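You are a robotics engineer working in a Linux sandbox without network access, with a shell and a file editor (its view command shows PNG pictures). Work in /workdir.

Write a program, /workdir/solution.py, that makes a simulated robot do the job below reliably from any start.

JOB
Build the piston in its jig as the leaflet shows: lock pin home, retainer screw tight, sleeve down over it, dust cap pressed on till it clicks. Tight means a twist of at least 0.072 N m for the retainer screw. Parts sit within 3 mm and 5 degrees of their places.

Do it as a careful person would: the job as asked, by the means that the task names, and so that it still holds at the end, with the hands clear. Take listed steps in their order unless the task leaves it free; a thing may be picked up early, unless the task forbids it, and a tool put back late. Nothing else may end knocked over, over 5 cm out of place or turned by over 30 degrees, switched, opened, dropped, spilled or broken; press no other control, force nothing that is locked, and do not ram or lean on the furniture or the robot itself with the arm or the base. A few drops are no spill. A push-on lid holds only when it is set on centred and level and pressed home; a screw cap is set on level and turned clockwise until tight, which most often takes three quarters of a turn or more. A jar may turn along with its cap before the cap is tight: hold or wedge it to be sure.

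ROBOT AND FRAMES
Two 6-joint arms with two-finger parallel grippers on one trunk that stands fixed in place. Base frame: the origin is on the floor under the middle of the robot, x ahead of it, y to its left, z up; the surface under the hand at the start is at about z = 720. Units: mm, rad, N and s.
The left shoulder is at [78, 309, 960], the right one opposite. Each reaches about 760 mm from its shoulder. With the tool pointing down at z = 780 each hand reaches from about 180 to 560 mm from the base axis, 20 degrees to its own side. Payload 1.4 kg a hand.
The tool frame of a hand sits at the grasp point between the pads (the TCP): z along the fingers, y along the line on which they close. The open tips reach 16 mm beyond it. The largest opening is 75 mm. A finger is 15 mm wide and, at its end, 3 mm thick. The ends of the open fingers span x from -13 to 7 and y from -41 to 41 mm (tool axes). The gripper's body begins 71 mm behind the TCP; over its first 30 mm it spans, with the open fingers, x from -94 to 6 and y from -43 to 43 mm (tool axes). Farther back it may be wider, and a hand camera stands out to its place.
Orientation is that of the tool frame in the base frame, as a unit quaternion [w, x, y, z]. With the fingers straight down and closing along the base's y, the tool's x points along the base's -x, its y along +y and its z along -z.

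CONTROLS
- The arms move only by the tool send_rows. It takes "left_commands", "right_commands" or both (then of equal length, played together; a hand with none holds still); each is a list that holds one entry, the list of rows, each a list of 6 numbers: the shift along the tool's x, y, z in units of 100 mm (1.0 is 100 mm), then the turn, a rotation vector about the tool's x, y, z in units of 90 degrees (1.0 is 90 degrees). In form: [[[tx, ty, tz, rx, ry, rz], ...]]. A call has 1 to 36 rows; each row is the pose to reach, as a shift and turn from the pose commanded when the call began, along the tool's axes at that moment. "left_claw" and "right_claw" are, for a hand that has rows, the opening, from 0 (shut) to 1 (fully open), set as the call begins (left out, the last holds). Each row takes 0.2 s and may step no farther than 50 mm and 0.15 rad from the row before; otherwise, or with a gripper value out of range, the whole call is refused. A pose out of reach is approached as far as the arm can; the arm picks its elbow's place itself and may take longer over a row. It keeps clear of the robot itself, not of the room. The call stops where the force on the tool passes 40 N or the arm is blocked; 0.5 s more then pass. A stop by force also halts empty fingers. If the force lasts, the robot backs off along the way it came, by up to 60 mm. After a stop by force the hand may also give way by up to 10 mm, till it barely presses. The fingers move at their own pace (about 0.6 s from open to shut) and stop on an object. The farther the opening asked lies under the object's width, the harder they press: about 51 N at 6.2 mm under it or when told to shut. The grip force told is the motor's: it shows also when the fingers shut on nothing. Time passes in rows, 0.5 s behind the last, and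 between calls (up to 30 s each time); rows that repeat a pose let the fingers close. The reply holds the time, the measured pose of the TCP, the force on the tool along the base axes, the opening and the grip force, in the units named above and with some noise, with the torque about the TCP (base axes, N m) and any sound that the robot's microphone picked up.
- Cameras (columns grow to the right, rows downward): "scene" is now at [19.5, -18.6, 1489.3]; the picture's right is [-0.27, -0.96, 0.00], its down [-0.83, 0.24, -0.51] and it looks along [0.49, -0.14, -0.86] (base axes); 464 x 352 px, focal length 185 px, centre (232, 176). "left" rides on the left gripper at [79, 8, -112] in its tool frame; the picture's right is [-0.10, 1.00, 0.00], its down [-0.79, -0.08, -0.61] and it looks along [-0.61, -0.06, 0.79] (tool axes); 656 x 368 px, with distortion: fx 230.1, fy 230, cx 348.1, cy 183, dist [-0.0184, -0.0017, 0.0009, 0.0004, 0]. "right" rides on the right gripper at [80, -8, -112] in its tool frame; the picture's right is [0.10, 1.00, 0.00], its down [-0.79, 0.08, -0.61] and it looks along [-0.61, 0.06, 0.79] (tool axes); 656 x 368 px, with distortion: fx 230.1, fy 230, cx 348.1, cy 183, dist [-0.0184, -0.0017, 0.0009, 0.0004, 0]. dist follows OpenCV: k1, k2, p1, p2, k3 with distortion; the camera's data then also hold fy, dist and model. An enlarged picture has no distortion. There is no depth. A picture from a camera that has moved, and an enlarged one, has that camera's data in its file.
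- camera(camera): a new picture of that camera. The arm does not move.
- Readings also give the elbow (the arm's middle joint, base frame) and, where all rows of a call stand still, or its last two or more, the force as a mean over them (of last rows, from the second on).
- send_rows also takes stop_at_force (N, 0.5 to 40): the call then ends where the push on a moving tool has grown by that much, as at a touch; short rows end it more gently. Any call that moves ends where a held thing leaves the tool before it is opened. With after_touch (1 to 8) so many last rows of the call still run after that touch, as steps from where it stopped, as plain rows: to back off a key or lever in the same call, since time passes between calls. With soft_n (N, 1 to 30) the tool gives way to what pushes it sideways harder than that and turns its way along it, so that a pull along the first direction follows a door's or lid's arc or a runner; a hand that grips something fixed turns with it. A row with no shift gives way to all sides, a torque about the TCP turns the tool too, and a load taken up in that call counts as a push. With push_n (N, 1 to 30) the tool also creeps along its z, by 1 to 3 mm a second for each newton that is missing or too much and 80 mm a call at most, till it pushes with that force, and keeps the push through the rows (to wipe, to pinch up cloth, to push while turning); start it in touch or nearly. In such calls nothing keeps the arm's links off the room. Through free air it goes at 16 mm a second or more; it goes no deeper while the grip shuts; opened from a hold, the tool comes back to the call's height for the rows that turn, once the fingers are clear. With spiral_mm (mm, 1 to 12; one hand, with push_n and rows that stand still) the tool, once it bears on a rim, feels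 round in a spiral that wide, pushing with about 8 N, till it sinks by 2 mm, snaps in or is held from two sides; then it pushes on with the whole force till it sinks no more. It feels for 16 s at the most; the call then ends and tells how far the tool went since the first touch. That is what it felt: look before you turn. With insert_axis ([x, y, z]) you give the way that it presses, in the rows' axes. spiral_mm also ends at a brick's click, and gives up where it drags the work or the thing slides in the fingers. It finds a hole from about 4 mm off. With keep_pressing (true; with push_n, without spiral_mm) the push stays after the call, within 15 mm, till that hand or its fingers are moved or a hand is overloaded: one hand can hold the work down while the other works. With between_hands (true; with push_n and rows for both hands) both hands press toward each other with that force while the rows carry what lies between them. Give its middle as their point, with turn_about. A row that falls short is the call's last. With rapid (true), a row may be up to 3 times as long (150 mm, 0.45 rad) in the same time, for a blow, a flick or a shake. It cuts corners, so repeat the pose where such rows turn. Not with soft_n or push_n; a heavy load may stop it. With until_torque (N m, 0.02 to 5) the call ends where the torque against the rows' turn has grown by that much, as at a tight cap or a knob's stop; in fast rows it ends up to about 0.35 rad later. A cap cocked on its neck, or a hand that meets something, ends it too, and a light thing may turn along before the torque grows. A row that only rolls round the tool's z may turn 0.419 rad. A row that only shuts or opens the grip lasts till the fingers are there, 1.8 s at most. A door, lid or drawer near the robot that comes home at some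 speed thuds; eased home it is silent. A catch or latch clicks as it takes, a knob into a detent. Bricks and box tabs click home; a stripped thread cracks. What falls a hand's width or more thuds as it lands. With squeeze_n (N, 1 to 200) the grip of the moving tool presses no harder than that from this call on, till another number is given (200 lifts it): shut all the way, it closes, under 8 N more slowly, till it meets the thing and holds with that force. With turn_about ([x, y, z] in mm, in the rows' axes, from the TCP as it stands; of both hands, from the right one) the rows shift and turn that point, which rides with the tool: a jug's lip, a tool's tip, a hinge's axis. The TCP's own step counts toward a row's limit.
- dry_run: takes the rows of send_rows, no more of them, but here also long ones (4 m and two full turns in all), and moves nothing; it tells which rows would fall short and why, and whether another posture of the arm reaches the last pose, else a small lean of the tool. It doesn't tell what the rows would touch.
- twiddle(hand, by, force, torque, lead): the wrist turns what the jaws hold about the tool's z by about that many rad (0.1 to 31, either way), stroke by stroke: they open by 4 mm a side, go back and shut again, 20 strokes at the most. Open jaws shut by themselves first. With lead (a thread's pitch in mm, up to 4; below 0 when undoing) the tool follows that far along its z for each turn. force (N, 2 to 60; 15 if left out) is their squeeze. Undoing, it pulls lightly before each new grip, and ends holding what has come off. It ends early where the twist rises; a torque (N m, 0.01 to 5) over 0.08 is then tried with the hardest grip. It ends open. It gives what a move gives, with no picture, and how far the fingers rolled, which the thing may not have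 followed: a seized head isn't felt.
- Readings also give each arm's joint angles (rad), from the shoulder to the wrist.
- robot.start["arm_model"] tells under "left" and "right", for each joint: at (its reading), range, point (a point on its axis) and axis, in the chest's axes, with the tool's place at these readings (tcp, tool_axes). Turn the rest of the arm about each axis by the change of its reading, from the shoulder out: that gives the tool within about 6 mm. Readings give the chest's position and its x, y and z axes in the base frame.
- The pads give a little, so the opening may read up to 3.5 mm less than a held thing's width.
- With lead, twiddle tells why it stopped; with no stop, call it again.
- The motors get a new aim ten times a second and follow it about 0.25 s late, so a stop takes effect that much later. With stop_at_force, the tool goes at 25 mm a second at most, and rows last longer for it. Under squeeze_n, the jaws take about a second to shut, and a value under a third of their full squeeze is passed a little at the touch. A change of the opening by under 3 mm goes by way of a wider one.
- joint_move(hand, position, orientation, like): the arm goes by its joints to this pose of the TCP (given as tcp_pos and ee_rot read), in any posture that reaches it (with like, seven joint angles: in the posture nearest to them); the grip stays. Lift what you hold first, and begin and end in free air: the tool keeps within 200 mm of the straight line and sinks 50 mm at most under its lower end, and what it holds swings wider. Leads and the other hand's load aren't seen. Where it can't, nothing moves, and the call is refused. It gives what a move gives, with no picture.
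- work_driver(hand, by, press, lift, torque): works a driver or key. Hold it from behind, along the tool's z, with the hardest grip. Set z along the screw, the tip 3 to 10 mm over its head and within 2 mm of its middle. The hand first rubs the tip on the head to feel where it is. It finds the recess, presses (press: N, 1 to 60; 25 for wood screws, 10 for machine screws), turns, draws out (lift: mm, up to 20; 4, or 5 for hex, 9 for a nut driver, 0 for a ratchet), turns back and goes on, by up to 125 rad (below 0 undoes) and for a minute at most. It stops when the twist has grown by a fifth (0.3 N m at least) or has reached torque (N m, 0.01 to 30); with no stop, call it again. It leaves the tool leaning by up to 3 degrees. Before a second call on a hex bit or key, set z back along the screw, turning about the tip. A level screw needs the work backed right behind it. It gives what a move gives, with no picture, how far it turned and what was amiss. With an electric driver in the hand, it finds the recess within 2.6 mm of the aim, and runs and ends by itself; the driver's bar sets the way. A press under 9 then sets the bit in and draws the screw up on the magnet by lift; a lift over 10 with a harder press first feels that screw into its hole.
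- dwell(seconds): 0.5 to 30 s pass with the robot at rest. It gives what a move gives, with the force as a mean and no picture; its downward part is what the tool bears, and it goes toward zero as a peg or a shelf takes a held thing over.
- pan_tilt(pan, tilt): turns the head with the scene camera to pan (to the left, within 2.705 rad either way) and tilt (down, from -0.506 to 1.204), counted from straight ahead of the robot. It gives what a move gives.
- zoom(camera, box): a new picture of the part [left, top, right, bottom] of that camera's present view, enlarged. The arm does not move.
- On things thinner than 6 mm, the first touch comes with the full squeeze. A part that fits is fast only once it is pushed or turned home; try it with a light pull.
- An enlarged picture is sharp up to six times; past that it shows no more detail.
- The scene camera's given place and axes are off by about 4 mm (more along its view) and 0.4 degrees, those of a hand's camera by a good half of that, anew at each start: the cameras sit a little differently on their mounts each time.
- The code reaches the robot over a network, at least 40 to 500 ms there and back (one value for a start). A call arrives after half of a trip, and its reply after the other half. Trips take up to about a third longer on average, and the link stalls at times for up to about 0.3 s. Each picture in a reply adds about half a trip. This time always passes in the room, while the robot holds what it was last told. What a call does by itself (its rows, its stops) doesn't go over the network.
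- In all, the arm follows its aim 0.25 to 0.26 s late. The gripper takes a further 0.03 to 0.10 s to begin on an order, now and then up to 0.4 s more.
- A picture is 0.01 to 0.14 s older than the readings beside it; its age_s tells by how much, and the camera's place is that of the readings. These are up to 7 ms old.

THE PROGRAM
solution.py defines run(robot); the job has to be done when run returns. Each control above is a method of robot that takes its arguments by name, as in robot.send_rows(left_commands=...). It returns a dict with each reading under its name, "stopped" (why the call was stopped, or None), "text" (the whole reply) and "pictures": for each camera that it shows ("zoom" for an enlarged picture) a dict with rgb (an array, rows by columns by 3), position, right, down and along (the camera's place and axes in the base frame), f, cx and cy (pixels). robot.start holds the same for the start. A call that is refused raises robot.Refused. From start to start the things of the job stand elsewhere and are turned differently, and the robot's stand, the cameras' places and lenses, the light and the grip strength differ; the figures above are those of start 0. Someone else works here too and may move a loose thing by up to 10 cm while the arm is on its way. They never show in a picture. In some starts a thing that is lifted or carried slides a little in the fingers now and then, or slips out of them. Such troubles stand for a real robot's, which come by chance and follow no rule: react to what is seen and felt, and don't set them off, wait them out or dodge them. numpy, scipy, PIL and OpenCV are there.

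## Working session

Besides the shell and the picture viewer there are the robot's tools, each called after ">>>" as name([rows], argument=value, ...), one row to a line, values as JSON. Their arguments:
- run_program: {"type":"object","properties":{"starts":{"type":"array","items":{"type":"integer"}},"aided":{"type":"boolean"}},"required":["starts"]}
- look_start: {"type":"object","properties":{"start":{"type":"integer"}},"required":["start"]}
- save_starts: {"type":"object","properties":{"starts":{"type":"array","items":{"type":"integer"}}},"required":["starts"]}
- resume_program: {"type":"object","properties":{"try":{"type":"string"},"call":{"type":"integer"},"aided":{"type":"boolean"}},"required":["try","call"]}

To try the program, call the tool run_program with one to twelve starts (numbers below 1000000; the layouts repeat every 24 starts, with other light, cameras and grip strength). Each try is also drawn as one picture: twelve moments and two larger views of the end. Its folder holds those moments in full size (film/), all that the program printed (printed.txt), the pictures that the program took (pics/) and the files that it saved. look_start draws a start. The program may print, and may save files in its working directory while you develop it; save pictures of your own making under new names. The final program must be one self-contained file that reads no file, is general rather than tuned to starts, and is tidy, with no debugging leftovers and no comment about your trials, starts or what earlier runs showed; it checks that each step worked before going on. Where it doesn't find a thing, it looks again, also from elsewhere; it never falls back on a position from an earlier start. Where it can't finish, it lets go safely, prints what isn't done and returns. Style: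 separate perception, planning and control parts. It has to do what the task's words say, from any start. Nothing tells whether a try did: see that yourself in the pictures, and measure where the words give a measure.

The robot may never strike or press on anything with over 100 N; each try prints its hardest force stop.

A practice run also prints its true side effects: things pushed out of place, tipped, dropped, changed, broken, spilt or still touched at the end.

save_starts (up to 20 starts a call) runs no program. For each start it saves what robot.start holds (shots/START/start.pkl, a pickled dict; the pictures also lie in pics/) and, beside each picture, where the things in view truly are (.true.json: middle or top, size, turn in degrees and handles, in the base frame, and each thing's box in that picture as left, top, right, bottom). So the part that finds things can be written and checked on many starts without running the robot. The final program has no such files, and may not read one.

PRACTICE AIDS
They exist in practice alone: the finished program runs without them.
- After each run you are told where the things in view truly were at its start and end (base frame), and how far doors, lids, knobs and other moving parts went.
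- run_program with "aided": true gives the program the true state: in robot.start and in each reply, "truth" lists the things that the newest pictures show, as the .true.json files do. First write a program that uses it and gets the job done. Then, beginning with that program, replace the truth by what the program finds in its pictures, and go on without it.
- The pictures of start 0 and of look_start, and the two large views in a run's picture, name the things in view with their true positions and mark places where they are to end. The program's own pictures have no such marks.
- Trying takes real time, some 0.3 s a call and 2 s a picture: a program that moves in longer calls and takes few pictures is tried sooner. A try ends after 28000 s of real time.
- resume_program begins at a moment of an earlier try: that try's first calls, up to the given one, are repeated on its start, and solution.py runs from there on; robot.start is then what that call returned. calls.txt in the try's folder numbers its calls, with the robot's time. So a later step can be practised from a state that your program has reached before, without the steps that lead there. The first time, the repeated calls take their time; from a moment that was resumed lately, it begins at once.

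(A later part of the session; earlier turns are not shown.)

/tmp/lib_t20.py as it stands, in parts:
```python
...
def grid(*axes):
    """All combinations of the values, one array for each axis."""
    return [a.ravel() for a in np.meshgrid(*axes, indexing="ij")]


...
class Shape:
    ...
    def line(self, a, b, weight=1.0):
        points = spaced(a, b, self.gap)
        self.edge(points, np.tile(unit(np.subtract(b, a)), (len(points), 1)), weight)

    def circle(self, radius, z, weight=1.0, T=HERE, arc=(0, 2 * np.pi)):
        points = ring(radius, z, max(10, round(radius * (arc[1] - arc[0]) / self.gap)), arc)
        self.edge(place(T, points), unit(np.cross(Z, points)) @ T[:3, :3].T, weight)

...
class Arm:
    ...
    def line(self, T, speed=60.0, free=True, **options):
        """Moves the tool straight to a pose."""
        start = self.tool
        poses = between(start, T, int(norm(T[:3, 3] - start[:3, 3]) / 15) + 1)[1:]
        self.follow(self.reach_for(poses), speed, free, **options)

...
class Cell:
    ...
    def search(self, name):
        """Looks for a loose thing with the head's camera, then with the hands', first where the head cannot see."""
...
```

```bash
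cd /workdir; cat dev/harness.py dev/e3.py dev/p.sh dev/vw.py dev/z.py build.py dev/ed.py; ls runs/026_start0 runs/026_start6 runs/026_start9 runs/026_start3| head -60
```

```text
# ---- dev harness ----
import pickle,os,time,traceback
from PIL import Image
np.set_printoptions(precision=2,suppress=True,linewidth=170)
class Proxy:
    def __init__(s,robot): s.r=robot; s.start=robot.start; s.n=0; s.Refused=robot.Refused; s.truth={}; s.clock=0
    def __getattr__(s,k):
        if k.startswith('__'): raise AttributeError(k)
        def f(**a):
            out=getattr(s.r,k)(**a); s.n+=1; s.clock=out.get('clock',s.clock); s.last=out
            for t in out.get('truth') or []: s.truth[t['name']]=t
            for line in out.get('text','').splitlines():
                if line.split(':')[0] not in s.start or any(w in line.lower() for w in ('sound','heard','click','thud','crack','short')):
                    if k not in('zoom','camera') and line.strip(): print('   [reply %d]'%s.n,line[:200],[x for x in out if x not in s.start])
            return out
        return f
def plain(o,memo):
    if isinstance(o,Proxy): return ('proxy',)
    for n,k in KINDS.items():
        if o is k.shape: return ('shape',n)
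    if isinstance(o,dict): return ('dict',{k:plain(v,memo) for k,v in o.items()})
    if isinstance(o,(list,tuple)): return ('list' if isinstance(o,list) else 'tuple',[plain(v,memo) for v in o])
    if type(o).__name__ in globals() and hasattr(o,'__dict__') and type(o).__name__!='Rotation':
        if id(o) in memo: return ('ref',id(o))
        memo[id(o)]=1; return ('obj',type(o).__name__,id(o),plain(vars(o),memo))
    return ('raw',o)
def unplain(p,memo,proxy):
    k=p[0]
    if k=='proxy': return proxy
    if k=='shape': return KINDS[p[1]].shape
    if k=='dict': return {a:unplain(b,memo,proxy) for a,b in p[1].items()}
    if k in('list','tuple'): return (list if k=='list' else tuple)(unplain(v,memo,proxy) for v in p[1])
    if k=='ref': return memo[p[1]]
    if k=='obj':
        o=memo[p[2]]=object.__new__(globals()[p[1]]); vars(o).update(unplain(p[3],memo,proxy)); return o
    return p[1]
def save(label,job):
    pickle.dump((PX.n,plain(job,{})),open('ck_%s.pkl'%label,'wb')); print('== checkpoint',label,'call',PX.n,'t %.0f cpu %.0f'%(PX.clock,time.process_time()))
def restore(path):
    PX.n,p=pickle.load(open(path,'rb')); return unplain(p,{},PX)
def proxy(robot):
    global PX; PX=Proxy(robot); return PX
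NV=[0]
def keep(view,things,label):
    NV[0]+=1; os.makedirs('v',exist_ok=True)
    pickle.dump(dict(rgb=view.rgb,f=view.focal,c=view.centre+.5,pose=view.pose,screens=plain(view.screens,{}),things=plain(list(things),{})),open('v/%03d_c%d_%s.pkl'%(NV[0],PX.n,label),'wb'))
_Fit=Fit.__init__
def wrap_method(cls,name,after):
    f=getattr(cls,name)
    def g(*a,**k):
        r=f(*a,**k); after(r,*a,**k); return r
    setattr(cls,name,g)
def sd(info):
    return np.sqrt(np.diag(np.linalg.inv(info+1e-6*np.eye(6))))*np.repeat([1,1/DEG],3)
def show(T): return untwist(T)*np.repeat([1,1/DEG],3)
def log(*a): print('[%d %.0fs]'%(PX.n,PX.clock),*a,flush=True)
def before_method(cls,name,before):
    f=getattr(cls,name)
    def g(*a,**k):
        before(*a,**k); return f(*a,**k)
    setattr(cls,name,g)
LOOKS=[]
def instrument(views=True):
    wrap_method(Eyes,'look',lambda v,e,arm,*a: LOOKS.append((v,arm.side)))
    def flush(e,names,label,last=4):
        if views:
            for v,side in LOOKS[-last:]:
                th=[(e.bench.shapes[n],e.bench.poses[n]) for n in names if n in e.bench.poses]+[(e.bench.shapes[a.load],a.tool@a.grip) for a in e.arms if a.load]
                keep(v,th,label+'_'+side[0])
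        LOOKS.clear()
    globals()['flush']=flush
    f0=Eyes.examine; s0=settle_on; SC=[]
    def so(*a,**k):
        r=s0(*a,**k); SC.append(round(r.score,2) if r else None); return r
    globals()['settle_on']=so
    def examine(e,arm,name,*a):
        T=e.bench.poses[name]; t=arm.tool; SC.clear(); r=f0(e,arm,name,*a); U=e.bench.poses[name]
        log('examine',name,arm.side,r,'moved',place(U,KINDS[name].middle)-place(T,KINDS[name].middle),'turn',rotation_vector(U[:3,:3]@T[:3,:3].T)/DEG,'dz %.1f'%(arm.tool-t)[2,3],'scores',np.array(SC))
        LOOKS[-1][0].pose=arm.camera; flush(e,[name],'ex_'+name,1); return r
    Eyes.examine=examine
    def ins(r,e,arms,part):
        log('inspect',part.name,'score %.2f edges %.2f worst %.2f col %.2f'%(r.score,r.edges,r.worst,r.colour),show(inv(e.bench.seat(part))@r.pose),'misfit',e.bench.misfit(part)*[1,1,1/DEG]); flush(e,['jig',part.name],'done_'+part.name)
    wrap_method(Eyes,'gauge_screw',lambda r,e,arms: flush(e,['screw'],'gauge',1))
    wrap_method(Eyes,'pick_out',lambda r,e,v,names: (log('pick_out',{n:(e.bench.middle(n).round().tolist() if n in e.bench.poses else None) for n in names}),keep(v,[(e.bench.shapes[n],e.bench.poses[n]) for n in names if n in e.bench.poses],'search')))
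    wrap_method(GraspPlanner,'choose_stroke',lambda r,g,*a: log('choose_stroke',r[0].side,len(r[1]),'tilt %d'%round(np.arccos(-r[1][0][2,2])/DEG)))
    wrap_method(Eyes,'inspect',ins)
    wrap_method(GraspPlanner,'choose_push',lambda m,g,part,seat: log('push',m.arm.side,'cost %.1f'%m.cost,'z',(seat@m.grasp)[:3,2],'y',(seat@m.grasp)[:3,1],'lever',g.leverage((seat@m.grasp)[None],seat)))
    def fl(fit,e,arm,views,*a):
        log('  load',arm.load,len(views),'edges',np.array([Fit.judge(v,e.bench.shapes[arm.load],fit.pose)[0] for v in views]),'change',show(fit.pose@inv(arm.tool@arm.grip))[3:],place(fit.pose,PARTS[arm.load].tip)-place(arm.tool@arm.grip,PARTS[arm.load].tip),'w %.1f'%arm.width)
    wrap_method(Eyes,'fit_load',fl)
    wrap_method(Eyes,'fit_seated',lambda fit,e,name,views,*a,**k: log('  seated',name,'edges',np.array([Fit.judge(v,e.bench.shapes[name],fit.pose)[0] for v in views]),'at',place(inv(e.bench.poses['jig']),fit.pose[:3,3]),'axis',(fit.pose[:3,2]@e.bench.poses['jig'][:3,:3])/DEG))
    wrap_method(Eyes,'register',lambda fit,e,arm,v: log('  reg',arm.side,'%.2f'%fit.edges,show(inv(e.bench.poses['jig'])@fit.pose)))
    wrap_method(Eyes,'check_grip',lambda r,e,arm: flush(e,[],'grip_'+arm.load,1))
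    def me(r,e,arm,obs,part):
        flush(e,['jig',part.on],'me_'+part.name); T=inv(e.bench.seat(part))@arm.tool@arm.grip
        log('measure',part.name,'tip',place(T,part.tip)-part.tip,'axis',T[:2,2]/DEG,'spin %.1f'%(bearing(T[:3,0])/DEG))
    wrap_method(Eyes,'measure',me)
    wrap_method(Arm,'line_up',lambda r,arm,T,p,way,gap,tol,*a: log('line_up',r,'lead',arm.lead_joint(p,way)[0],'miss',arm.miss(T,p,way,gap,tol)[0]))
    wrap_method(Arm,'advance',lambda r,arm,T,p,way,*a,**k: log('advance',a,'off',place(arm.tool,p)-place(T,p),'rot',rotation_vector(arm.tool[:3,:3]@T[:3,:3].T)/DEG))
    wrap_method(Arm,'line',lambda r,arm,T,*a,**k: log('line',arm.side[0],'off',(arm.tool-T)[:3,3],'rot',rotation_vector(arm.tool[:3,:3]@T[:3,:3].T)/DEG))
    wrap_method(Arm,'set_jaws',lambda r,arm,o,**k: log('jaws',arm.side[0],o,'->',arm.width))
    def ch(m,g,part):
        part=m.part; r=(m,m.seats); d=lambda T:'tilt %d slope %d'%(np.arccos(-T[2,2])/DEG*np.sign(-T[2,0]),abs(np.arcsin(T[2,1]))/DEG)
        log('choose',part.name,m.arm.side,'hold',part.holds.index(m.hold),'seat' if r[1] else 'LAY','cost %.1f'%m.cost,'spare %d'%(m.opening-m.hold.width),d(g.bench.poses[part.name]@m.grasp),'|',d(m.goal@m.grasp))
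    wrap_method(GraspPlanner,'choose',ch)
    wrap_method(Arm,'lean',lambda r,arm,T,p,F,*a,**k: log('  lean F %.1f'%norm(F),'off',place(arm.tool,p)-place(T,p),'rot',rotation_vector(arm.tool[:3,:3]@T[:3,:3].T)/DEG,'read',arm.force))
    wrap_method(Arm,'feed',lambda r,arm,T,p,way,*a,**k: log('feed',r,'left %.1f'%arm.behind(T,p,way)))
    def nl(arm,goal,ways):
        import sys
        with open('lag.txt','a') as f: f.write(' '.join([arm.side,sys._getframe(2).f_code.co_name]+['%.5f'%x for x in np.r_[arm.q,arm.aim,ways,goal-arm.posture,arm.droop,arm.band]])+'\n')
    before_method(Arm,'note_lag',nl)
def restore_up(px,path):
    c=restore(path)
    for a in c.arms:
        pass
    return c
def dev_run(robot,ck=None,only=None):
    px=proxy(robot); job=Job(px)
    if ck:
        c=restore(ck); job.cell=c; job.bench=c.bench; job.eyes=c.eyes; job.handling=Handling(c)
    instrument(); t0=time.time()
    try:
        if not ck: job.cell.wake(); save('woken',job.cell)
        for part in PARTS.values():
            if part.name in job.bench.mounted or only and part.name not in only: continue
            try: job.mount(part)
            except job.troubles as t:
                print('FAILED',part.name,t)
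                if part.name in ('rod','seal','retainer','sleeve'): break
                job.handling.free_hands()
            save(part.name,job.cell); print('== real %.0f'%(time.time()-t0))
        job.withdraw()
    except Exception: traceback.print_exc(file=__import__('sys').stdout)
    print('MOUNTED',job.bench.mounted)
def run(robot): dev_run(robot)
#!/bin/bash
# p.sh run [from [to]] : filtered log
grep -v -E "  reg |  load |  seated|mean force|joints allow a turn about the tool's z of:|stops so far:" /workdir/runs/$1*/printed.txt | sed -E "s/ \[['\"].*$//" | awk -v a=${2:-0} -v b=${3:-99999} '{ if (match($0,/^\[[0-9]+ /)) n=substr($0,2,RLENGTH-2)+0; if (n>=a && n<=b) print }' | cut -c1-${W:-170}
"""python3 vw.py rundir pattern... [-c cols] [-s scale] [-n no overlay]  -> /tmp/a.png"""
from dv import *
import sys,lib
def unpl(p,memo):
    k=p[0]
    if k=='shape': return KINDS[p[1]].shape
    if k=='dict': return {a:unpl(b,memo) for a,b in p[1].items()}
    if k in('list','tuple'): return (list if k=='list' else tuple)(unpl(v,memo) for v in p[1])
    if k=='ref': return memo[p[1]]
    if k=='proxy': return None
    if k=='obj':
        o=memo[p[2]]=object.__new__(getattr(lib,p[1])); vars(o).update(unpl(p[3],memo)); return o
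    return p[1]
def loadv(f):
    d=pickle.load(open(f,'rb')); v=View(d['rgb'],d['f'],d['c'],d['pose']); v.screens=unpl(d['screens'],{}); return v,unpl(d['things'],{})
def loadck(f): return unpl(pickle.load(open(f,'rb'))[1],{})
def files(run,pats): return [f for p in pats for f in sorted(glob.glob(f'/workdir/runs/{run}*/v/{p}*'))]
if __name__=='__main__':
    a=sys.argv[1:]; o={'-c':2,'-s':1.}
    for k in o:
        if k in a: i=a.index(k); o[k]=type(o[k])(a[i+1]); del a[i:i+2]
    no='-n' in a; crop='-k' in a; a=[x for x in a if x not in('-n','-k')]; ims=[]
    for f in files(a[0],a[1:]):
        v,th=loadv(f); print(f.split('/')[-1],end=' ')
        if crop:
            ims.append(draw(v,th,o['-s'],True) if not no else draw(v,th,o['-s'],True))
        else: ims.append(draw(v,[] if no else th,o['-s'],False))
    if crop: sheet(ims,cols=o['-c'],size=1300//o['-c'])
    else: mont(ims,'/tmp/a.png',o['-c'])
"""python3 z.py run pat x y z radius [scale] [-n]: crop around a point of the jig frame"""
from vw import *
a=sys.argv[1:]; no='-n' in a; a=[x for x in a if x!='-n']; ims=[]
P=np.array(list(map(float,a[2:5]))); R=float(a[5]); cols=int(a[6]) if len(a)>6 else 2
for f in files(a[0],a[1].split(',')):
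    v,th=loadv(f); jig=[T for s,T in v.screens if s is KINDS['jig'].shape][0]; p=place(jig,P); w=v.around(p,R)
    if w is None: continue
    s=1300/cols/max(w.size); im=draw(w,[] if no else th,s,False)
    up=w.project(p+Z)-w.project(p); ims.append(im.rotate(np.degrees(np.arctan2(up[0],-up[1])),Image.BICUBIC)); print(f.split('/')[-1],end=' ')
mont(ims,'/tmp/a.png',cols)
"""python3 build.py [devscript]  -> solution.py (src/*.py joined; a dev script is appended if given)"""
import glob,sys
text="\n\n\n".join(open(f).read().strip("\n") for f in sorted(glob.glob('/workdir/src/*.py')))+"\n"
open('/workdir/dev/lib.py','w').write(text)
if len(sys.argv)>1 and sys.argv[1]=='lib': sys.exit()
for f in sys.argv[1:]: text+="\n\n"+open(f).read()
open('/workdir/solution.py','w').write(text)
print(len(text.splitlines()),'lines')
def sub(f,*pairs):
    f='/workdir/'+f; s=open(f).read()
    for a,b in pairs:
        assert s.count(a)==1,(f,a,s.count(a)); s=s.replace(a,b)
    open(f,'w').write(s)
def cut(f,start,end,new):
    """replace from the text start up to (not including) the text end; end None = end of file"""
    f='/workdir/'+f; s=open(f).read(); assert s.count(start)==1,(start,s.count(start)); i=s.index(start); j=len(s) if end is None else s.index(end,i+1)
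    open(f,'w').write(s[:i]+new+s[j:])
runs/026_start0:
ck_cap.pkl
ck_pin.pkl
ck_retainer.pkl
ck_rod.pkl
ck_screw.pkl
ck_seal.pkl
ck_sleeve.pkl
ck_woken.pkl
lag.txt
pics
printed.txt
solution.py
v

runs/026_start3:
calls.txt
ck_pin.pkl
ck_retainer.pkl
ck_rod.pkl
ck_screw.pkl
ck_seal.pkl
ck_woken.pkl
film
film.png
lag.txt
pics
printed.txt
solution.py
v

runs/026_start6:
ck_pin.pkl
ck_retainer.pkl
ck_rod.pkl
ck_seal.pkl
ck_woken.pkl
lag.txt
pics
printed.txt
solution.py
v

runs/026_start9:
calls.txt
ck_cap.pkl
ck_pin.pkl
ck_retainer.pkl
ck_rod.pkl
ck_screw.pkl
ck_seal.pkl
ck_sleeve.pkl
ck_woken.pkl
film
film.png
lag.txt
pics
printed.txt
solution.py
v
```

```bash
cd /workdir; for s in 0 6; do echo "=== $s"; wc -l runs/026_start$s/printed.txt; grep -E "^==|^[a-z]+: |FAILED|MOUNTED|Traceback|heard" runs/026_start$s/printed.txt | cut -c1-170 | head -50; tail -5 runs/026_start$s/printed.txt | cut -c1-200; done
```

```text
=== 0
5376 runs/026_start0/printed.txt
== checkpoint woken call 47 t 149 cpu 29
== checkpoint rod call 113 t 294 cpu 50
== real 292
pin: the left arm was stopped: stopped in row 18 (left hand): the held thing left the tool; the commanded pose is now the measured one
== checkpoint pin call 246 t 558 cpu 82
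== real 624
== checkpoint seal call 299 t 664 cpu 99
== real 747
== checkpoint retainer call 454 t 911 cpu 124
== real 1012
screw: the right arm was stopped: stopped in row 5 (right hand): the held thing left the tool; the commanded pose is now the measured one
screw: the screw does not come tight
screw: the screw does not come tight
screw: the screw does not come tight
screw: the screw does not come tight
screw: the right arm was stopped: stopped in row 6 (right hand): the held thing left the tool; the commanded pose is now the measured one
FAILED screw the screw is not home after 6 tries
== checkpoint screw call 2390 t 5147 cpu 373
== real 6030
== checkpoint sleeve call 2460 t 5288 cpu 399
== real 6210
   [reply 2590] right joints allow a turn about the tool's z of: [1.92, -2.094] ["right joints allow a turn about the tool's z of", 'heard']
   [reply 2590] heard: snap ["right joints allow a turn about the tool's z of", 'heard']
cap: the right arm was stopped: stopped in row 7 (right hand): the arm was blocked (hand on something outside); the commanded pose is now the measured one
cap: the right arm was stopped: stopped in row 6 (right hand): the arm was blocked (hand on something outside); the commanded pose is now the measured one
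cap: the right arm was stopped: stopped in row 7 (right hand): the arm was blocked (hand on something outside); the commanded pose is now the measured one
cap: the right arm was stopped: stopped in row 7 (right hand): the arm was blocked (hand on something outside); the commanded pose is now the measured one
cap: the right arm was stopped: stopped in row 7 (right hand): the arm was blocked (hand on something outside); the commanded pose is now the measured one
cap: the right arm was stopped: stopped in row 7 (right hand): the arm was blocked (hand on something outside); the commanded pose is now the measured one
FAILED cap the cap is not home after 6 tries
== checkpoint cap call 2756 t 6047 cpu 480
== real 7159
MOUNTED ['jig', 'rod', 'pin', 'seal', 'retainer', 'sleeve']
== checkpoint cap call 2756 t 6047 cpu 480
== real 7159
   [reply 2757] right joints allow a turn about the tool's z of: [2.793, -1.396] ["right joints allow a turn about the tool's z of", 'stops so far']
   [reply 2757] stops so far: 6 ["right joints allow a turn about the tool's z of", 'stops so far']
MOUNTED ['jig', 'rod', 'pin', 'seal', 'retainer', 'sleeve']
=== 6
4698 runs/026_start6/printed.txt
== checkpoint woken call 48 t 158 cpu 35
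rod: the rod is not to be found
== checkpoint rod call 218 t 606 cpu 93
== real 663
== checkpoint pin call 293 t 771 cpu 111
== real 814
== checkpoint seal call 330 t 850 cpu 129
== real 909
== checkpoint retainer call 383 t 948 cpu 143
== real 1007
screw: the screw does not come tight
screw: the screw does not come tight
screw: no free way for the left arm
screw: the screw does not come tight
screw: the screw does not come tight
   [reply 2266] right_mean force: [1.16, 0.51, 0.22] ['left_mean force', 'right_mean force', "right joints allow a turn about the tool's z of"]
   [reply 2266] right joints allow a turn about the tool's z of: [3.491, -0.698] ['left_mean force', 'right_mean force', "right joints allow a turn about the tool's z of"]
[2266 5604s] jaws r 0 -> 8.1
   [reply 2267] right joints allow a turn about the tool's z of: [1.396, -2.618] ["right joints allow a turn about the tool's z of", 'stopped in row 23 (right hand)']
   [reply 2267] stopped in row 23 (right hand): the held thing left the tool; the commanded pose is now the measured one ["right joints allow a turn about the tool's z of", 'stopped in row 23 (right h
```

```bash
cd /workdir; grep -E "stroke |end Mz|grip at|^screw:|heard" runs/026_start0/printed.txt | cut -c1-150 | head -120
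```

```text
[502 998s] choose_stroke right 15 tilt 10
[502 998s] choose_stroke right 6 tilt 15
[510 1022s]   grip at [-0.06 -1.39  1.86]
[512 1030s]   end Mz 0.029 F [3.  0.9 4. ] w 7.9 off [-0.74  0.21 -0.02] turn [-0.34  0.16  1.42]
[513 1032s] stroke 15 height 4.67 twist 0.11112835854755003 seat [-0.02 -0.05 97.72]
[521 1051s]   grip at [-0.72 -0.88  1.97]
[523 1060s]   end Mz 0.010 F [ 0.6 -0.1  4.4] w 8.2 off [-0.44 -2.47  0.25] turn [-0.46  0.41  1.19]
[524 1062s] stroke 15 height 4.55 twist 0.1030929190113914 seat [ 0.77 -0.23 97.56]
[537 1094s]   grip at [-1.85 -3.15  7.68]
[539 1098s] stroke 15 height 3.73 twist None seat [ 1.04 -0.09 97.79]
[551 1124s]   grip at [ 1.48 -0.34  1.73]
[553 1129s]   end Mz 0.062 F [-3.5 -1.4  5.4] w 7.8 off [-0.23 -0.62  1.77] turn [-0.05  0.27  0.21]
[554 1131s] stroke 6 height 3.23 twist 0.019081798661563044 seat [-0.66  0.36 97.85]
[560 1143s]   grip at [-3.85 -5.89  0.9 ]
[562 1151s]   end Mz 0.058 F [4.4 1.5 0.7] w 7.8 off [ 1.03 -5.35 -0.6 ] turn [-1.23  0.19  0.65]
[563 1153s] stroke 15 height 3.27 twist 0.07112856028406137 seat [-0.23 -0.14 97.86]
[569 1168s]   grip at [-1.94 -1.89  0.92]
[571 1176s]   end Mz -0.003 F [4.9 0.5 1.3] w 7.5 off [-1.2  -6.12 -0.08] turn [-1.84  0.34  0.37]
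[572 1178s] stroke 15 height 2.13 twist 0.05526477642342096 seat [ 1.4   2.01 97.83]
[577 1190s]   grip at [-1.78 -3.65  0.73]
[579 1198s]   end Mz 0.051 F [-1.6 -1.7  3.2] w 8.0 off [-1.7  -2.91 -0.73] turn [-2.22  0.68  0.91]
[580 1200s] stroke 15 height 2.04 twist 0.07748374592055203 seat [ 1.41  1.98 97.82]
[584 1209s]   grip at [-0.55  0.09  0.69]
[586 1217s]   end Mz 0.031 F [-2.  -3.1  5. ] w 7.9 off [-2.11 -1.78  0.44] turn [-2.18  0.73  0.93]
[587 1219s] stroke 15 height 0.26 twist 0.08387656337747404 seat [ 2.16  2.61 97.8 ]
[595 1237s]   grip at [-3.4   0.75  1.53]
[597 1241s]   end Mz 0.005 F [-4.9 -2.6  2.4] w 8.0 off [2.19 0.72 1.27] turn [-0.67 -0.32  0.61]
[598 1244s] stroke 6 height 2.23 twist 0.05877671419372123 seat [ 0.51  1.06 97.78]
[606 1262s]   grip at [-3.05 -5.34  3.03]
screw: the right arm was stopped: stopped in row 5 (right hand): the held thing left the tool; the commanded pose is now the measured one
[617 1289s] choose_stroke right 15 tilt 10
[617 1289s] choose_stroke right 6 tilt 15
[625 1314s]   grip at [1.08 1.62 1.04]
[627 1322s]   end Mz 0.059 F [3.1 1.6 1.2] w 8.0 off [-1.84 -2.87 -0.48] turn [-0.71  0.26  0.18]
[628 1325s] stroke 15 height 1.80 twist 0.01702023214868105 seat [ 0.93 -0.03 97.84]
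[633 1337s]   grip at [ 0.52 -1.87  1.76]
[635 1345s]   end Mz -0.002 F [3.5 0.5 1.3] w 7.9 off [-1.76 -0.86 -0.26] turn [-1.26  0.39  1.21]
[636 1348s] stroke 15 height 2.26 twist 0.07806397545207627 seat [-0.19 -0.19 97.86]
[640 1357s]   grip at [1.13 0.22 3.26]
[642 1365s]   end Mz 0.021 F [-2.4 -2.6  2.5] w 7.6 off [-1.5  -1.2   1.43] turn [-1.18  0.52  0.75]
[643 1367s] stroke 15 height 0.95 twist 0.039158870672739 seat [ 0.92  0.06 97.79]
[650 1385s]   grip at [0.19 0.72 0.78]
[652 1393s]   end Mz 0.049 F [ 1.6 -1.6  5.8] w 7.5 off [-1.64 -0.92  0.3 ] turn [-1.23  0.72  1.31]
[653 1395s] stroke 15 height 1.32 twist 0.09164417663301319 seat [-0.07  0.11 97.84]
[659 1410s]   grip at [-2.41 -3.77  2.52]
[661 1418s]   end Mz 0.071 F [-2.1 -1.7  6.5] w 7.8 off [-0.98 -3.52  0.31] turn [-1.78  0.85  1.27]
[662 1421s] stroke 15 height -0.27 twist 0.09462109688569195 seat [ 1.51  1.46 97.8 ]
[667 1431s]   grip at [-2.49  0.69  1.85]
[669 1436s]   end Mz 0.044 F [-3.7 -1.8  4.6] w 7.9 off [ 1.82 -0.31  1.81] turn [-0.56 -0.25  0.73]
[670 1438s] stroke 6 height 0.82 twist 0.06600832730593538 seat [ 0.53  0.82 97.52]
[675 1448s]   grip at [-1.01 -3.17  2.93]
[677 1456s]   end Mz 0.042 F [-3.5 -2.5  3.2] w 8.0 off [ 0.14 -2.56  0.38] turn [-1.56  0.64  0.94]
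[678 1458s] stroke 15 height 0.79 twist 0.09072401537928565 seat [ 0.24  0.68 97.75]
[686 1478s]   grip at [-2.45 -1.72  0.58]
[688 1486s]   end Mz 0.001 F [-2.5 -2.3  4.4] w 7.6 off [ 1.49 -3.3   0.82] turn [-1.6   0.71 -0.02]
[689 1488s] stroke 15 height 0.47 twist 0.011605851440352154 seat [ 0.41  0.55 97.87]
[694 1499s]   grip at [-0.94 -1.69  1.03]
[696 1504s]   end Mz 0.016 F [-5.1 -3.7  3.8] w 7.9 off [ 2.12 -1.04  1.34] turn [-0.73  0.14  0.45]
[697 1506s] stroke 6 height -0.29 twist 0.047379313525413864 seat [ 0.4   0.81 97.83]
[703 1518s]   grip at [-1.67 -1.95  2.81]
[705 1523s]   end Mz 0.035 F [-4.5 -2.3  3.3] w 7.6 off [ 1.99 -1.53  2.18] turn [-0.75 -0.26  0.38]
[706 1525s] stroke 6 height 0.15 twist 0.04775477302313029 seat [ 0.5   0.62 97.76]
[710 1531s]   grip at [0.11 1.03 0.5 ]
[712 1536s]   end Mz 0.055 F [-5.4 -3.2  2.7] w 7.5 off [-0.89 -0.43  0.43] turn [-0.5   0.36  0.47]
[713 1538s] stroke 6 height 0.11 twist 0.0485961080863897 seat [ 0.27 -0.29 97.61]
[717 1544s]   grip at [-1.21 -0.83  2.35]
[719 1549s]   end Mz 0.093 F [-3.2 -1.   4.8] w 7.5 off [ 1.73 -1.29  2.08] turn [-0.71 -0.67  0.85]
[720 1552s] stroke 6 height -0.14 twist 0.09276132348176505 seat [-0.54  0.58 97.66]
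[725 1560s]   grip at [0.37 0.72 0.39]
[727 1566s]   end Mz 0.155 F [-5.  -3.2  2.3] w 7.4 off [ 0.05 -0.83  0.36] turn [-0.65  0.2   1.24]
[728 1568s] stroke 6 height 5.12 twist 0.1183357979100276 seat [-0.78  0.16 97.5 ]
[733 1578s]   grip at [ 0.66 -0.86  0.97]
[735 1586s]   end Mz 0.163 F [-4.5 -2.6  1.7] w 7.6 off [ 0.18 -0.24  1.32] turn [-1.71  0.56  1.24]
[736 1588s] stroke 15 height -0.37 twist 0.11464135999243556 seat [ 0.08  0.79 97.69]
[742 1601s]   grip at [-0.42 -0.51  1.3 ]
[744 1606s]   end Mz 0.165 F [-4.2 -2.6  2.5] w 7.6 off [-0.94 -0.16  1.28] turn [-1.08  0.56  1.45]
[745 1608s] stroke 6 height -0.47 twist 0.11557232464955598 seat [-1.08  1.05 97.69]
[752 1622s]   grip at [ 0.48 -0.56  0.24]
[754 1627s]   end Mz 0.115 F [-5.  -2.6  1.7] w 7.7 off [-0.97 -0.11  0.58] turn [-0.93  0.46  1.28]
[755 1630s] stroke 6 height -0.19 twist 0.10605633689558434 seat [-0.54  0.56 97.68]
[759 1636s]   grip at [-0.73  0.6   1.23]
[761 1641s]   end Mz 0.233 F [-3.  -2.   2.9] w 7.5 off [-1.5  -0.68  0.97] turn [-0.94  0.57  1.21]
[762 1643s] stroke 6 height -0.16 twist 0.1018297121039379 seat [-0.27  0.88 97.69]
[767 1652s]   grip at [0.4  0.21 2.49]
[771 1659s] stroke 6 height -0.20 twist None seat [-0.6   0.74 97.74]
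[776 1667s]   grip at [-0.58  0.39  0.61]
[778 1672s]   end Mz 0.194 F [-4.  -2.3  2.5] w 7.6 off [-1.06 -0.44  0.59] turn [-0.87  0.24  1.3 ]
[779 1674s] stroke 6 height -0.18 twist 0.11375338511665854 seat [-0.25  0.8  97.69]
[787 1691s]   grip at [-2.18 -0.84  0.58]
[789 1696s]   end Mz 0.205 F [-5.2 -3.   2.8] w 7.8 off [-0.18 -0.4   0.63] turn [-0.97  0.42  1.65]
[790 1698s] stroke 6 height -0.15 twist 0.14140071951304492 seat [-0.7   0.66 97.7 ]
[794 1704s]   grip at [-0.11  1.48  0.54]
[796 1709s]   end Mz 0.214 F [-4.6 -2.7  3.5] w 7.9 off [-1.44 -0.26  0.45] turn [-0.59  0.48  1.81]
[797 1711s] stroke 6 height -0.22 twist 0.16249188492900296 seat [-0.3   0.68 97.63]
[807 1732s]   grip at [-1.63 -0.56  0.46]
[809 1737s]   end Mz 0.176 F [-4.2 -3.4  1.6] w 7.8 off [ 4.12 -1.64  0.75] turn [-1.09 -0.33  1.04]
[810 1739s] stroke 6 height -0.22 twist 0.10324836443518284 seat [-0.37  0.87 97.68]
[817 1753s]   grip at [-0.22  0.43  0.54]
[819 1758s]   end Mz 0.215 F [-5.3 -3.   2.7] w 7.5 off [-0.74 -0.54  0.73] turn [-1.01  0.59  1.8 ]
[820 1760s] stroke 6 height -0.27 twist 0.1523177998467344 seat [-0.42  0.67 97.68]
[825 1769s]   grip at [-0.79  0.63  0.7 ]
[827 1774s]   end Mz 0.224 F [-4.2 -1.6  2.2] w 7.5 off [-0.77 -1.26  0.37] turn [-0.93  0.33  1.31]
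[828 1776s] stroke 6 height -0.26 twist 0.11959287080006091 seat [-0.52  0.86 97.7 ]
[836 1793s]   grip at [-0.5  -0.66  0.67]
[838 1799s]   end Mz 0.166 F [-5.2 -3.2  1.6] w 7.3 off [-1.17 -1.22  0.9 ] turn [-1.22  0.4   1.46]
[839 1801s] stroke 6 height -0.29 twist 0.12322650723807006 seat [-0.    0.94 97.55]
[844 1810s]   grip at [1.04 0.16 0.15]
[846 1815s]   end Mz 0.184 F [-3.5 -2.4  2.3] w 7.7 off [-1.45 -0.43  0.26] turn [-0.75  0.38  1.21]
[847 1817s] stroke 6 height -0.29 twist 0.10807599802621222 seat [-0.44  0.87 97.66]
[851 1823s]   grip at [0.7  0.38 0.31]
[853 1828s]   end Mz 0.193 F [-3.6 -1.7  3.3] w 7.4 off [-1.97 -0.71  0.24] turn [-0.83  0.34  1.24]
[854 1831s] stroke 6 height -0.29 twist 0.11123361176887493 seat [-0.4   0.79 97.67]
[861 1845s]   grip at [0.53 0.34 0.34]
[863 1850s]   end Mz 0.124 F [-5.2 -2.2  3.6] w 7.6 off [-1.86 -0.05  0.16] turn [-0.8   0.65  1.27]
[864 1852s] stroke 6 height -0.30 twist 0.10626984277331511 seat [-0.66  0.78 97.73]
[870 1863s]   grip at [0.37 0.79 0.15]
[872 1868s]   end Mz 0.134 F [-5.  -2.2  3.2] w 7.4 off [-0.5  -0.21  0.31] turn [-0.65  0.33  1.19]
[873 1870s] stroke 6 height -0.23 twist 0.108170591162039 seat [-0.64  0.73 97.63]
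[878 1879s]   grip at [-0.23 -0.18  0.26]
[880 1884s]   end Mz 0.166 F [-4.6 -3.5  1.7] w 7.7 off [-0.96 -0.88  0.13] turn [-0.95  0.38  1.13]
```

```bash
cd /workdir; cat > dev/st.py <<'E'
import re,sys,numpy as np,glob
import matplotlib; matplotlib.use('Agg'); import matplotlib.pyplot as plt
runs=sys.argv[1:]
fig,ax=plt.subplots(len(runs),1,figsize=(14,3.3*len(runs)),squeeze=False)
for a,r in zip(ax[:,0],runs):
    rows=[];mz=np.nan;gz=np.nan
    for l in open(glob.glob(f'/workdir/runs/{r}*/printed.txt')[0]):
        m=re.search(r'grip at \[(.*)\]',l)
        if m: gz=float(m.group(1).split()[2]); mz=np.nan
        m=re.search(r'end Mz (\S+)',l)
        if m: mz=float(m.group(1))
        m=re.search(r'\] stroke (\d+) height (\S+) twist (\S+)',l)
        if m: rows.append([int(m.group(1)),float(m.group(2)),np.nan if m.group(3)=='None' else float(m.group(3)),mz,gz])
    R=np.array(rows)[:110]; i=np.arange(len(R))
    a.plot(i,R[:,1]/20,'k.-',label='height/20'); a.plot(i,R[:,2],'r.-',label='twist'); a.plot(i,R[:,3],'b.-',label='Mz'); a.plot(i,R[:,4]/20,'g.',label='gripz/20'); a.plot(i[R[:,0]>8],0*i[R[:,0]>8]-0.04,'c|'); a.grid(); a.set_title(r); a.legend(ncol=4)
plt.tight_layout(); plt.savefig('/tmp/a.png',dpi=90)
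E
python3 dev/st.py 026_start0 026_start6 026_start9
```

```text
Traceback (most recent call last):
  File "/workdir/dev/st.py", line 2, in <module>
    import matplotlib; matplotlib.use('Agg'); import matplotlib.pyplot as plt
    ^^^^^^^^^^^^^^^^^
ModuleNotFoundError: No module named 'matplotlib'
```

View /tmp/a.png

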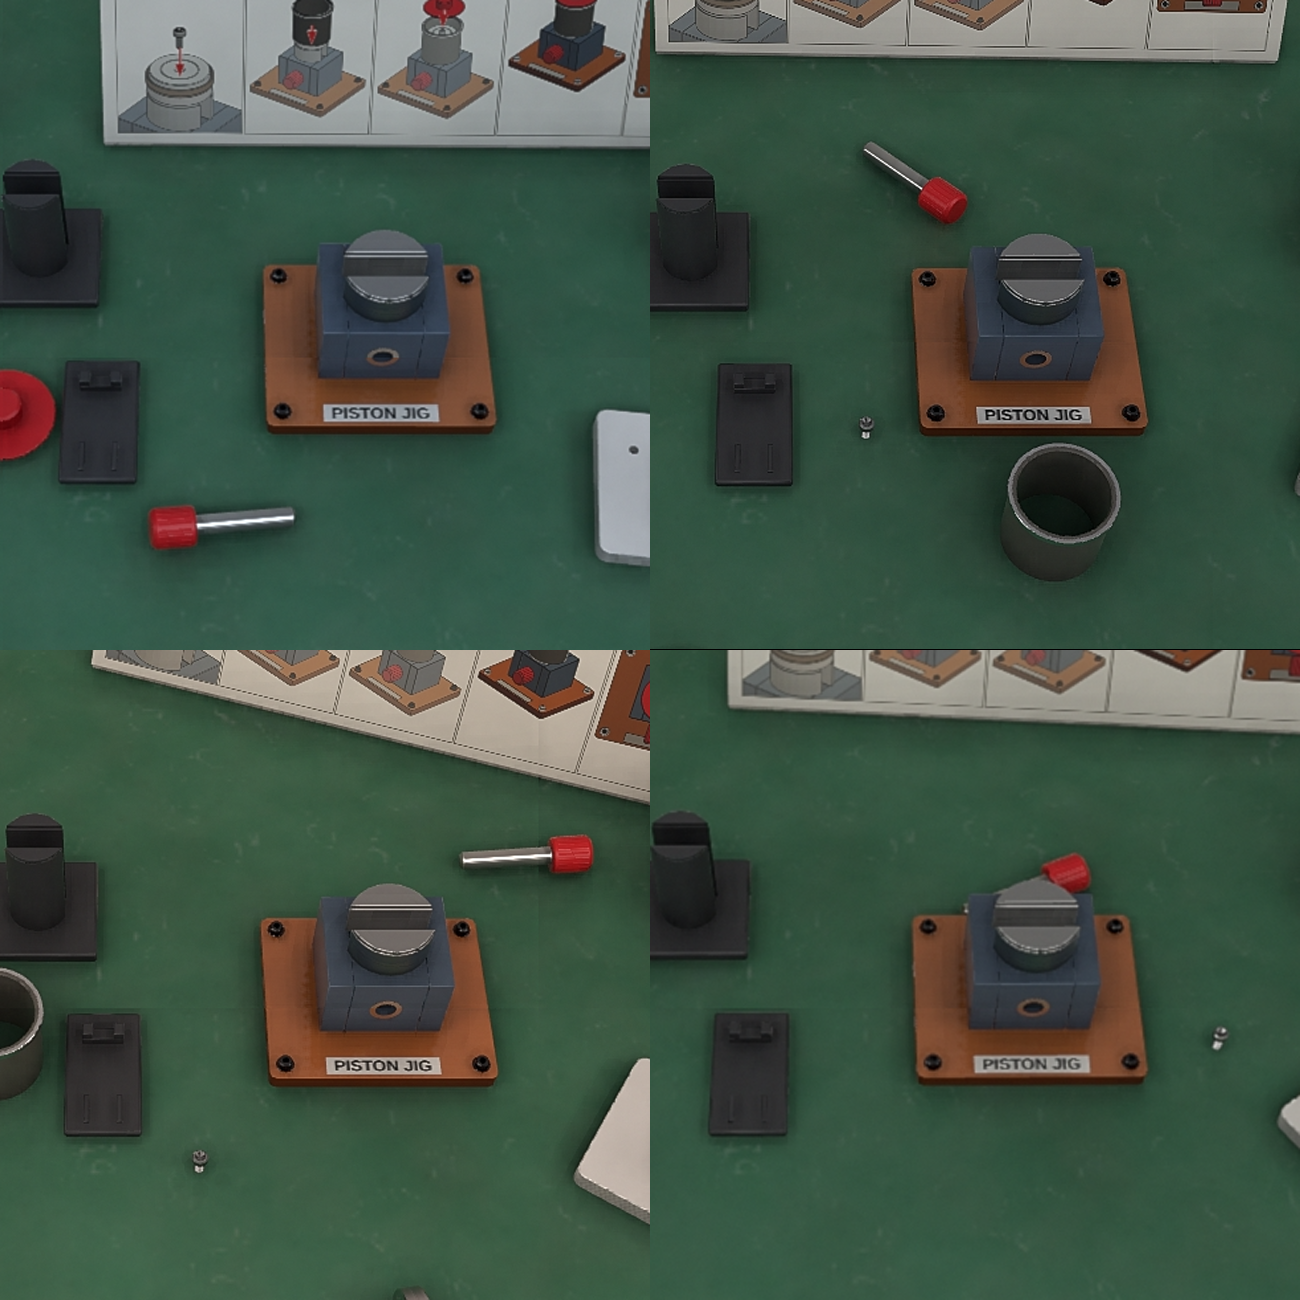

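```bash
cd /workdir; cat > dev/st.py <<'E'
import re,sys,numpy as np,glob,cv2
runs=sys.argv[1:]; ims=[]
for r in runs:
    rows=[];mz=np.nan;gz=np.nan
    for l in open(glob.glob(f'/workdir/runs/{r}*/printed.txt')[0]):
        m=re.search(r'grip at \[(.*)\]',l)
        if m: gz=float(m.group(1).split()[2]); mz=np.nan
        m=re.search(r'end Mz (\S+)',l)
        if m: mz=float(m.group(1))
        m=re.search(r'\] stroke (\d+) height (\S+) twist (\S+)',l)
        if m: rows.append([int(m.group(1)),float(m.group(2)),np.nan if m.group(3)=='None' else float(m.group(3)),mz,gz])
    R=np.array(rows)[:125]; im=np.full((330,1300,3),255,np.uint8); P=lambda i,y:(int(40+10*i),int(270-900*y))
    for y in np.arange(-.05,.3,.05): cv2.line(im,P(0,y),P(125,y),(210,210,210)); cv2.putText(im,'%.2f'%y,(0,P(0,y)[1]),0,.4,(0,0,0))
    for col,c in ((R[:,1]/20,(0,0,0)),(R[:,2],(0,0,255)),(R[:,3],(255,0,0)),(R[:,4]/20,(0,170,0))):
        for i,y in enumerate(col):
            if np.isfinite(y):
                cv2.circle(im,P(i,y),3,c,-1)
                if c[1]==0 and i and np.isfinite(col[i-1]): cv2.line(im,P(i-1,col[i-1]),P(i,y),c)
    for i in np.flatnonzero(R[:,0]>8): cv2.line(im,P(i,-.05),P(i,-.04),(200,200,0),3)
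    cv2.putText(im,r+' black height/20, red twist, blue Mz, green grip z/20',(50,15),0,.5,(0,0,0)); ims.append(im)
cv2.imwrite('/tmp/a.png',np.vstack(ims))
E
python3 dev/st.py 026_start0 026_start6 026_start9
```

```text
(no output)
```

View /tmp/a.png

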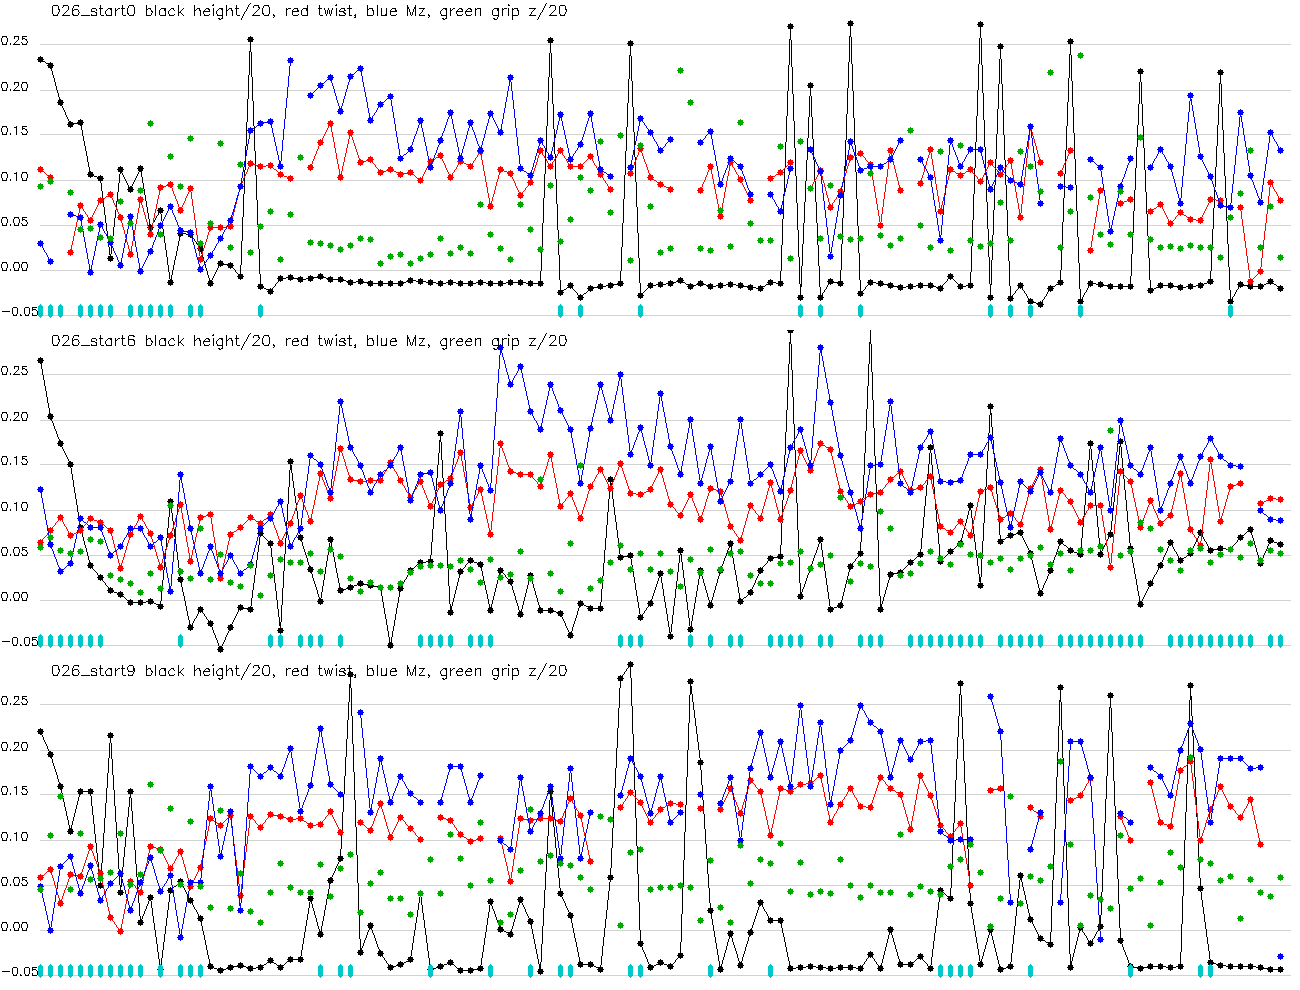

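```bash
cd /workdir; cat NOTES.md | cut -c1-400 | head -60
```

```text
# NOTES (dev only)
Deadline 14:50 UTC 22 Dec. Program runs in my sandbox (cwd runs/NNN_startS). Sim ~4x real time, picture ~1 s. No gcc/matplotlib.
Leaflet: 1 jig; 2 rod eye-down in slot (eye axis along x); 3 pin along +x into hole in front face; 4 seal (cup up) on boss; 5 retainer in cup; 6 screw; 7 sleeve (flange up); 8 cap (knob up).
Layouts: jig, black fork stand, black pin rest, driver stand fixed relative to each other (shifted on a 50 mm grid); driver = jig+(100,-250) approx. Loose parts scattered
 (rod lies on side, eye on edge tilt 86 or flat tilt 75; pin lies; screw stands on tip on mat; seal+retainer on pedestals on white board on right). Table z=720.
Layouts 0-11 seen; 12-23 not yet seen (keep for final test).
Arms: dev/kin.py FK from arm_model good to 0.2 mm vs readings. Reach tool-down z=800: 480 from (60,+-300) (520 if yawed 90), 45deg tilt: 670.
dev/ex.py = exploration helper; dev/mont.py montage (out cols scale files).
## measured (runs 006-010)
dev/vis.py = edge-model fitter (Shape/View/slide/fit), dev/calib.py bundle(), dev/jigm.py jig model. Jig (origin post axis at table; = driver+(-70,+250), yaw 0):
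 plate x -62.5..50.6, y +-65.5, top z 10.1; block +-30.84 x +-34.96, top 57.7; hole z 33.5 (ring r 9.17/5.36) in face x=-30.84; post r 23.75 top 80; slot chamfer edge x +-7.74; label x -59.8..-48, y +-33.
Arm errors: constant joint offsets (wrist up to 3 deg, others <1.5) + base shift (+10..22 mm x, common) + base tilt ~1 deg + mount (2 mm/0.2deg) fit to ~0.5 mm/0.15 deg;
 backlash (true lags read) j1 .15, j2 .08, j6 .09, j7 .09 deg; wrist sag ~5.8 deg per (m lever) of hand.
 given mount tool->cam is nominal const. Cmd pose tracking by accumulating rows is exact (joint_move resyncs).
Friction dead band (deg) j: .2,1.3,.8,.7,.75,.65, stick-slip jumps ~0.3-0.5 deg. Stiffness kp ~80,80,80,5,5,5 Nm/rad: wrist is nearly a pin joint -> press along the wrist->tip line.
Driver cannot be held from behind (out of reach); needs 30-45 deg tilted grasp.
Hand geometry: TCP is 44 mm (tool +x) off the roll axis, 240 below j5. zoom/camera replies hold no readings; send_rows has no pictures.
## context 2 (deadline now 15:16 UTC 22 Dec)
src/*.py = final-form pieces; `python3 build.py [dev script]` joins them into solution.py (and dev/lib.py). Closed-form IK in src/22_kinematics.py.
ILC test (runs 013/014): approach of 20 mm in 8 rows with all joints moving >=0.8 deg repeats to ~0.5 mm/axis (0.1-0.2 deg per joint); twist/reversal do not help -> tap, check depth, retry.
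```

```bash
cd /workdir; W=150 dev/p.sh 026_start3 47 215 | grep -v "lean F" | head -150
```

```text
[47 144s] choose rod left hold 0 seat cost 6.0 spare 17 tilt 42 slope 6 | tilt -40 slope 0
[49 151s] examine rod left True moved [-1.69 -1.09  0.  ] turn [-29.88  34.76   4.11] dz 0.8 scores [0.46 0.39 0.49 0.42 0.48]
[49 151s] choose rod left hold 3 LAY cost 6.2 spare 18 tilt 9 slope 9 | tilt 14 slope 15
[51 160s] examine rod left True moved [0.53 2.91 0.  ] turn [ 22.05 -27.26  -3.29] dz 3.8 scores [0.4  0.32 0.41 0.31 0.45]
[51 160s] choose rod left hold 0 seat cost 5.1 spare 17 tilt 42 slope 4 | tilt -40 slope 0
[53 170s] examine rod left True moved [ 1.98 -2.74  0.  ] turn [-2.68  5.44  1.49] dz -2.3 scores [0.46 0.41 0.43 0.41 0.46]
[53 170s] choose rod left hold 0 seat cost 5.3 spare 17 tilt 41 slope 9 | tilt -40 slope 0
[55 175s] examine rod left True moved [-1.85  0.3   0.  ] turn [-0.6   0.92  0.02] dz 0.5 scores [0.49 0.39 0.36 0.41 0.48]
[56 181s] line l off [-0.98 -0.35 -1.03] rot [-0.26  0.06  0.01]
[57 183s] line l off [-0.97  2.05 -1.47] rot [0.08 0.11 0.35]
[58 183s] examine rod left True moved [-0.75 -1.57  0.  ] turn [-0.98 -1.24 -3.19] dz -0.7 scores [0.6]
[59 186s] line l off [ 1.48 -0.07  0.48] rot [-0.01 -0.3   0.03]
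[60 188s] advance (-0.3,) off [ 0.72  0.44 -0.57] rot [ 0.2  -0.1   0.01]
[61 190s] jaws l 0 -> 45.6
[62 193s] line l off [-4.89  2.14 -5.49] rot [ 0.77  1.41 -0.05]
[67 203s] measure rod tip [-4.    0.73 74.72] axis [1.1  0.47] spin -0.4
[68 213s] line l off [ 2.79 -1.55  3.27] rot [-0.73 -0.7   0.12]
[70 217s] line_up True lead 1 miss [-0.72 -0.21  0.46  0.19  0.12 -0.04]
[72 217s] measure rod tip [ 0.67 -1.25 68.11] axis [-0.36  0.77] spin -0.1
[72 217s] line_up False lead 1 miss [ 0.18  0.45  0.91  0.35 -0.11  0.15]
[73 221s] advance (1.0,) off [ 0.88 -1.1   2.89] rot [-0.63 -0.28 -0.25]
[74 223s] advance (3.0,) off [ 0.81 -1.27  2.79] rot [-0.61 -0.25 -0.31]
[76 226s] line l off [-0.54 -0.68 -0.88] rot [-0.27 -0.    0.  ]
[78 226s] measure rod tip [ 0.36 -0.19 74.17] axis [-0.14  0.41] spin 0.1
[79 230s] line_up True lead 1 miss [ 0.59 -0.75 -0.23 -0.25 -0.49 -0.04]
[81 230s] measure rod tip [ 0.72 -0.88 70.86] axis [-0.03  0.29] spin 0.0
[81 230s] line_up False lead 1 miss [ 0.64 -0.51 -0.22 -0.18 -0.47 -0.02]
[82 233s] advance (1.0,) off [-0.55  1.22  1.95] rot [0.3  0.53 0.06]
[105 306s] feed False left 1.3
[108 308s] measure rod tip [-2.57 -1.5   9.71] axis [2.   1.81] spin 0.8
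[123 355s] feed True left 2.8
[125 359s] line l off [ 0.35 -1.63 -4.77] rot [-0.18  0.39  0.26]
[127 359s] measure rod tip [-4.55 -5.41 68.76] axis [3.79 3.07] spin 0.2
[128 362s] line l off [ 0.82 -0.65 -1.25] rot [-0.54  0.15  0.15]
[134 376s] line_up True lead 1 miss [-0.69  0.15 -0.64  0.47 -0.3  -0.25]
[136 376s] measure rod tip [ 1.93 -2.12 71.93] axis [-0.29  0.58] spin 0.5
[136 376s] line_up False lead 1 miss [-0.59  0.68 -0.16  0.13 -0.18 -0.52]
[137 380s] advance (1.0,) off [-0.28  0.04  1.3 ] rot [0.19 0.44 0.48]
[158 443s] feed True left 0.4
[161 444s] measure rod tip [-0.23 -0.36  8.62] axis [0.27 0.79] spin 0.6
[177 496s] feed True left -30.9
[179 501s] line l off [ 0.47 -0.21 -3.51] rot [0.27 0.1  0.15]
[181 501s] measure rod tip [-4.69 -6.72 72.65] axis [3.96 5.18] spin 0.1
[182 504s] line l off [-0.21 -0.03  0.65] rot [ 0.02  0.19 -0.05]
[182 504s] line_up True lead 1 miss [ 0.66 -0.11 -0.33 -0.03 -0.21  0.06]
[184 504s] measure rod tip [-1.06 -1.77 72.2 ] axis [1.89 0.54] spin -1.2
[185 507s] line l off [ 1.64 -0.65  2.39] rot [-0.41 -0.32  0.09]
[187 511s] line_up True lead 1 miss [-0.69 -0.33  0.51  0.36 -0.37 -0.03]
[189 511s] measure rod tip [ 0.45 -1.73 68.24] axis [0.25 0.9 ] spin -0.6
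[189 511s] line_up False lead 1 miss [ 0.46  0.95  0.92  0.47 -0.76  0.7 ]
[190 515s] advance (1.0,) off [-0.4  -0.57  0.74] rot [-0.49  0.53 -0.65]
[206 551s] feed True left 0.7
[209 553s] measure rod tip [-0.62 -0.25  7.04] axis [ 1.31 -1.07] spin -0.7
[211 557s] jaws l 57.1 -> 56.6
[212 560s] line l off [ 0.31  0.04 -2.29] rot [ 0.02 -0.02  0.  ]
[214 560s] inspect rod score 0.48 edges 0.52 worst 0.52 col 0.99 [ 0.61 -0.34  0.06 -0.32  0.25 -0.71] misfit [0.06 0.7  0.41]
== checkpoint rod call 214 t 560 cpu 76
== real 664
[214 560s] choose pin left hold 0 seat cost 3.9 spare 18 tilt 14 slope 0 | tilt 21 slope 0
[215 563s] jaws l 75.0 -> 74.8
```

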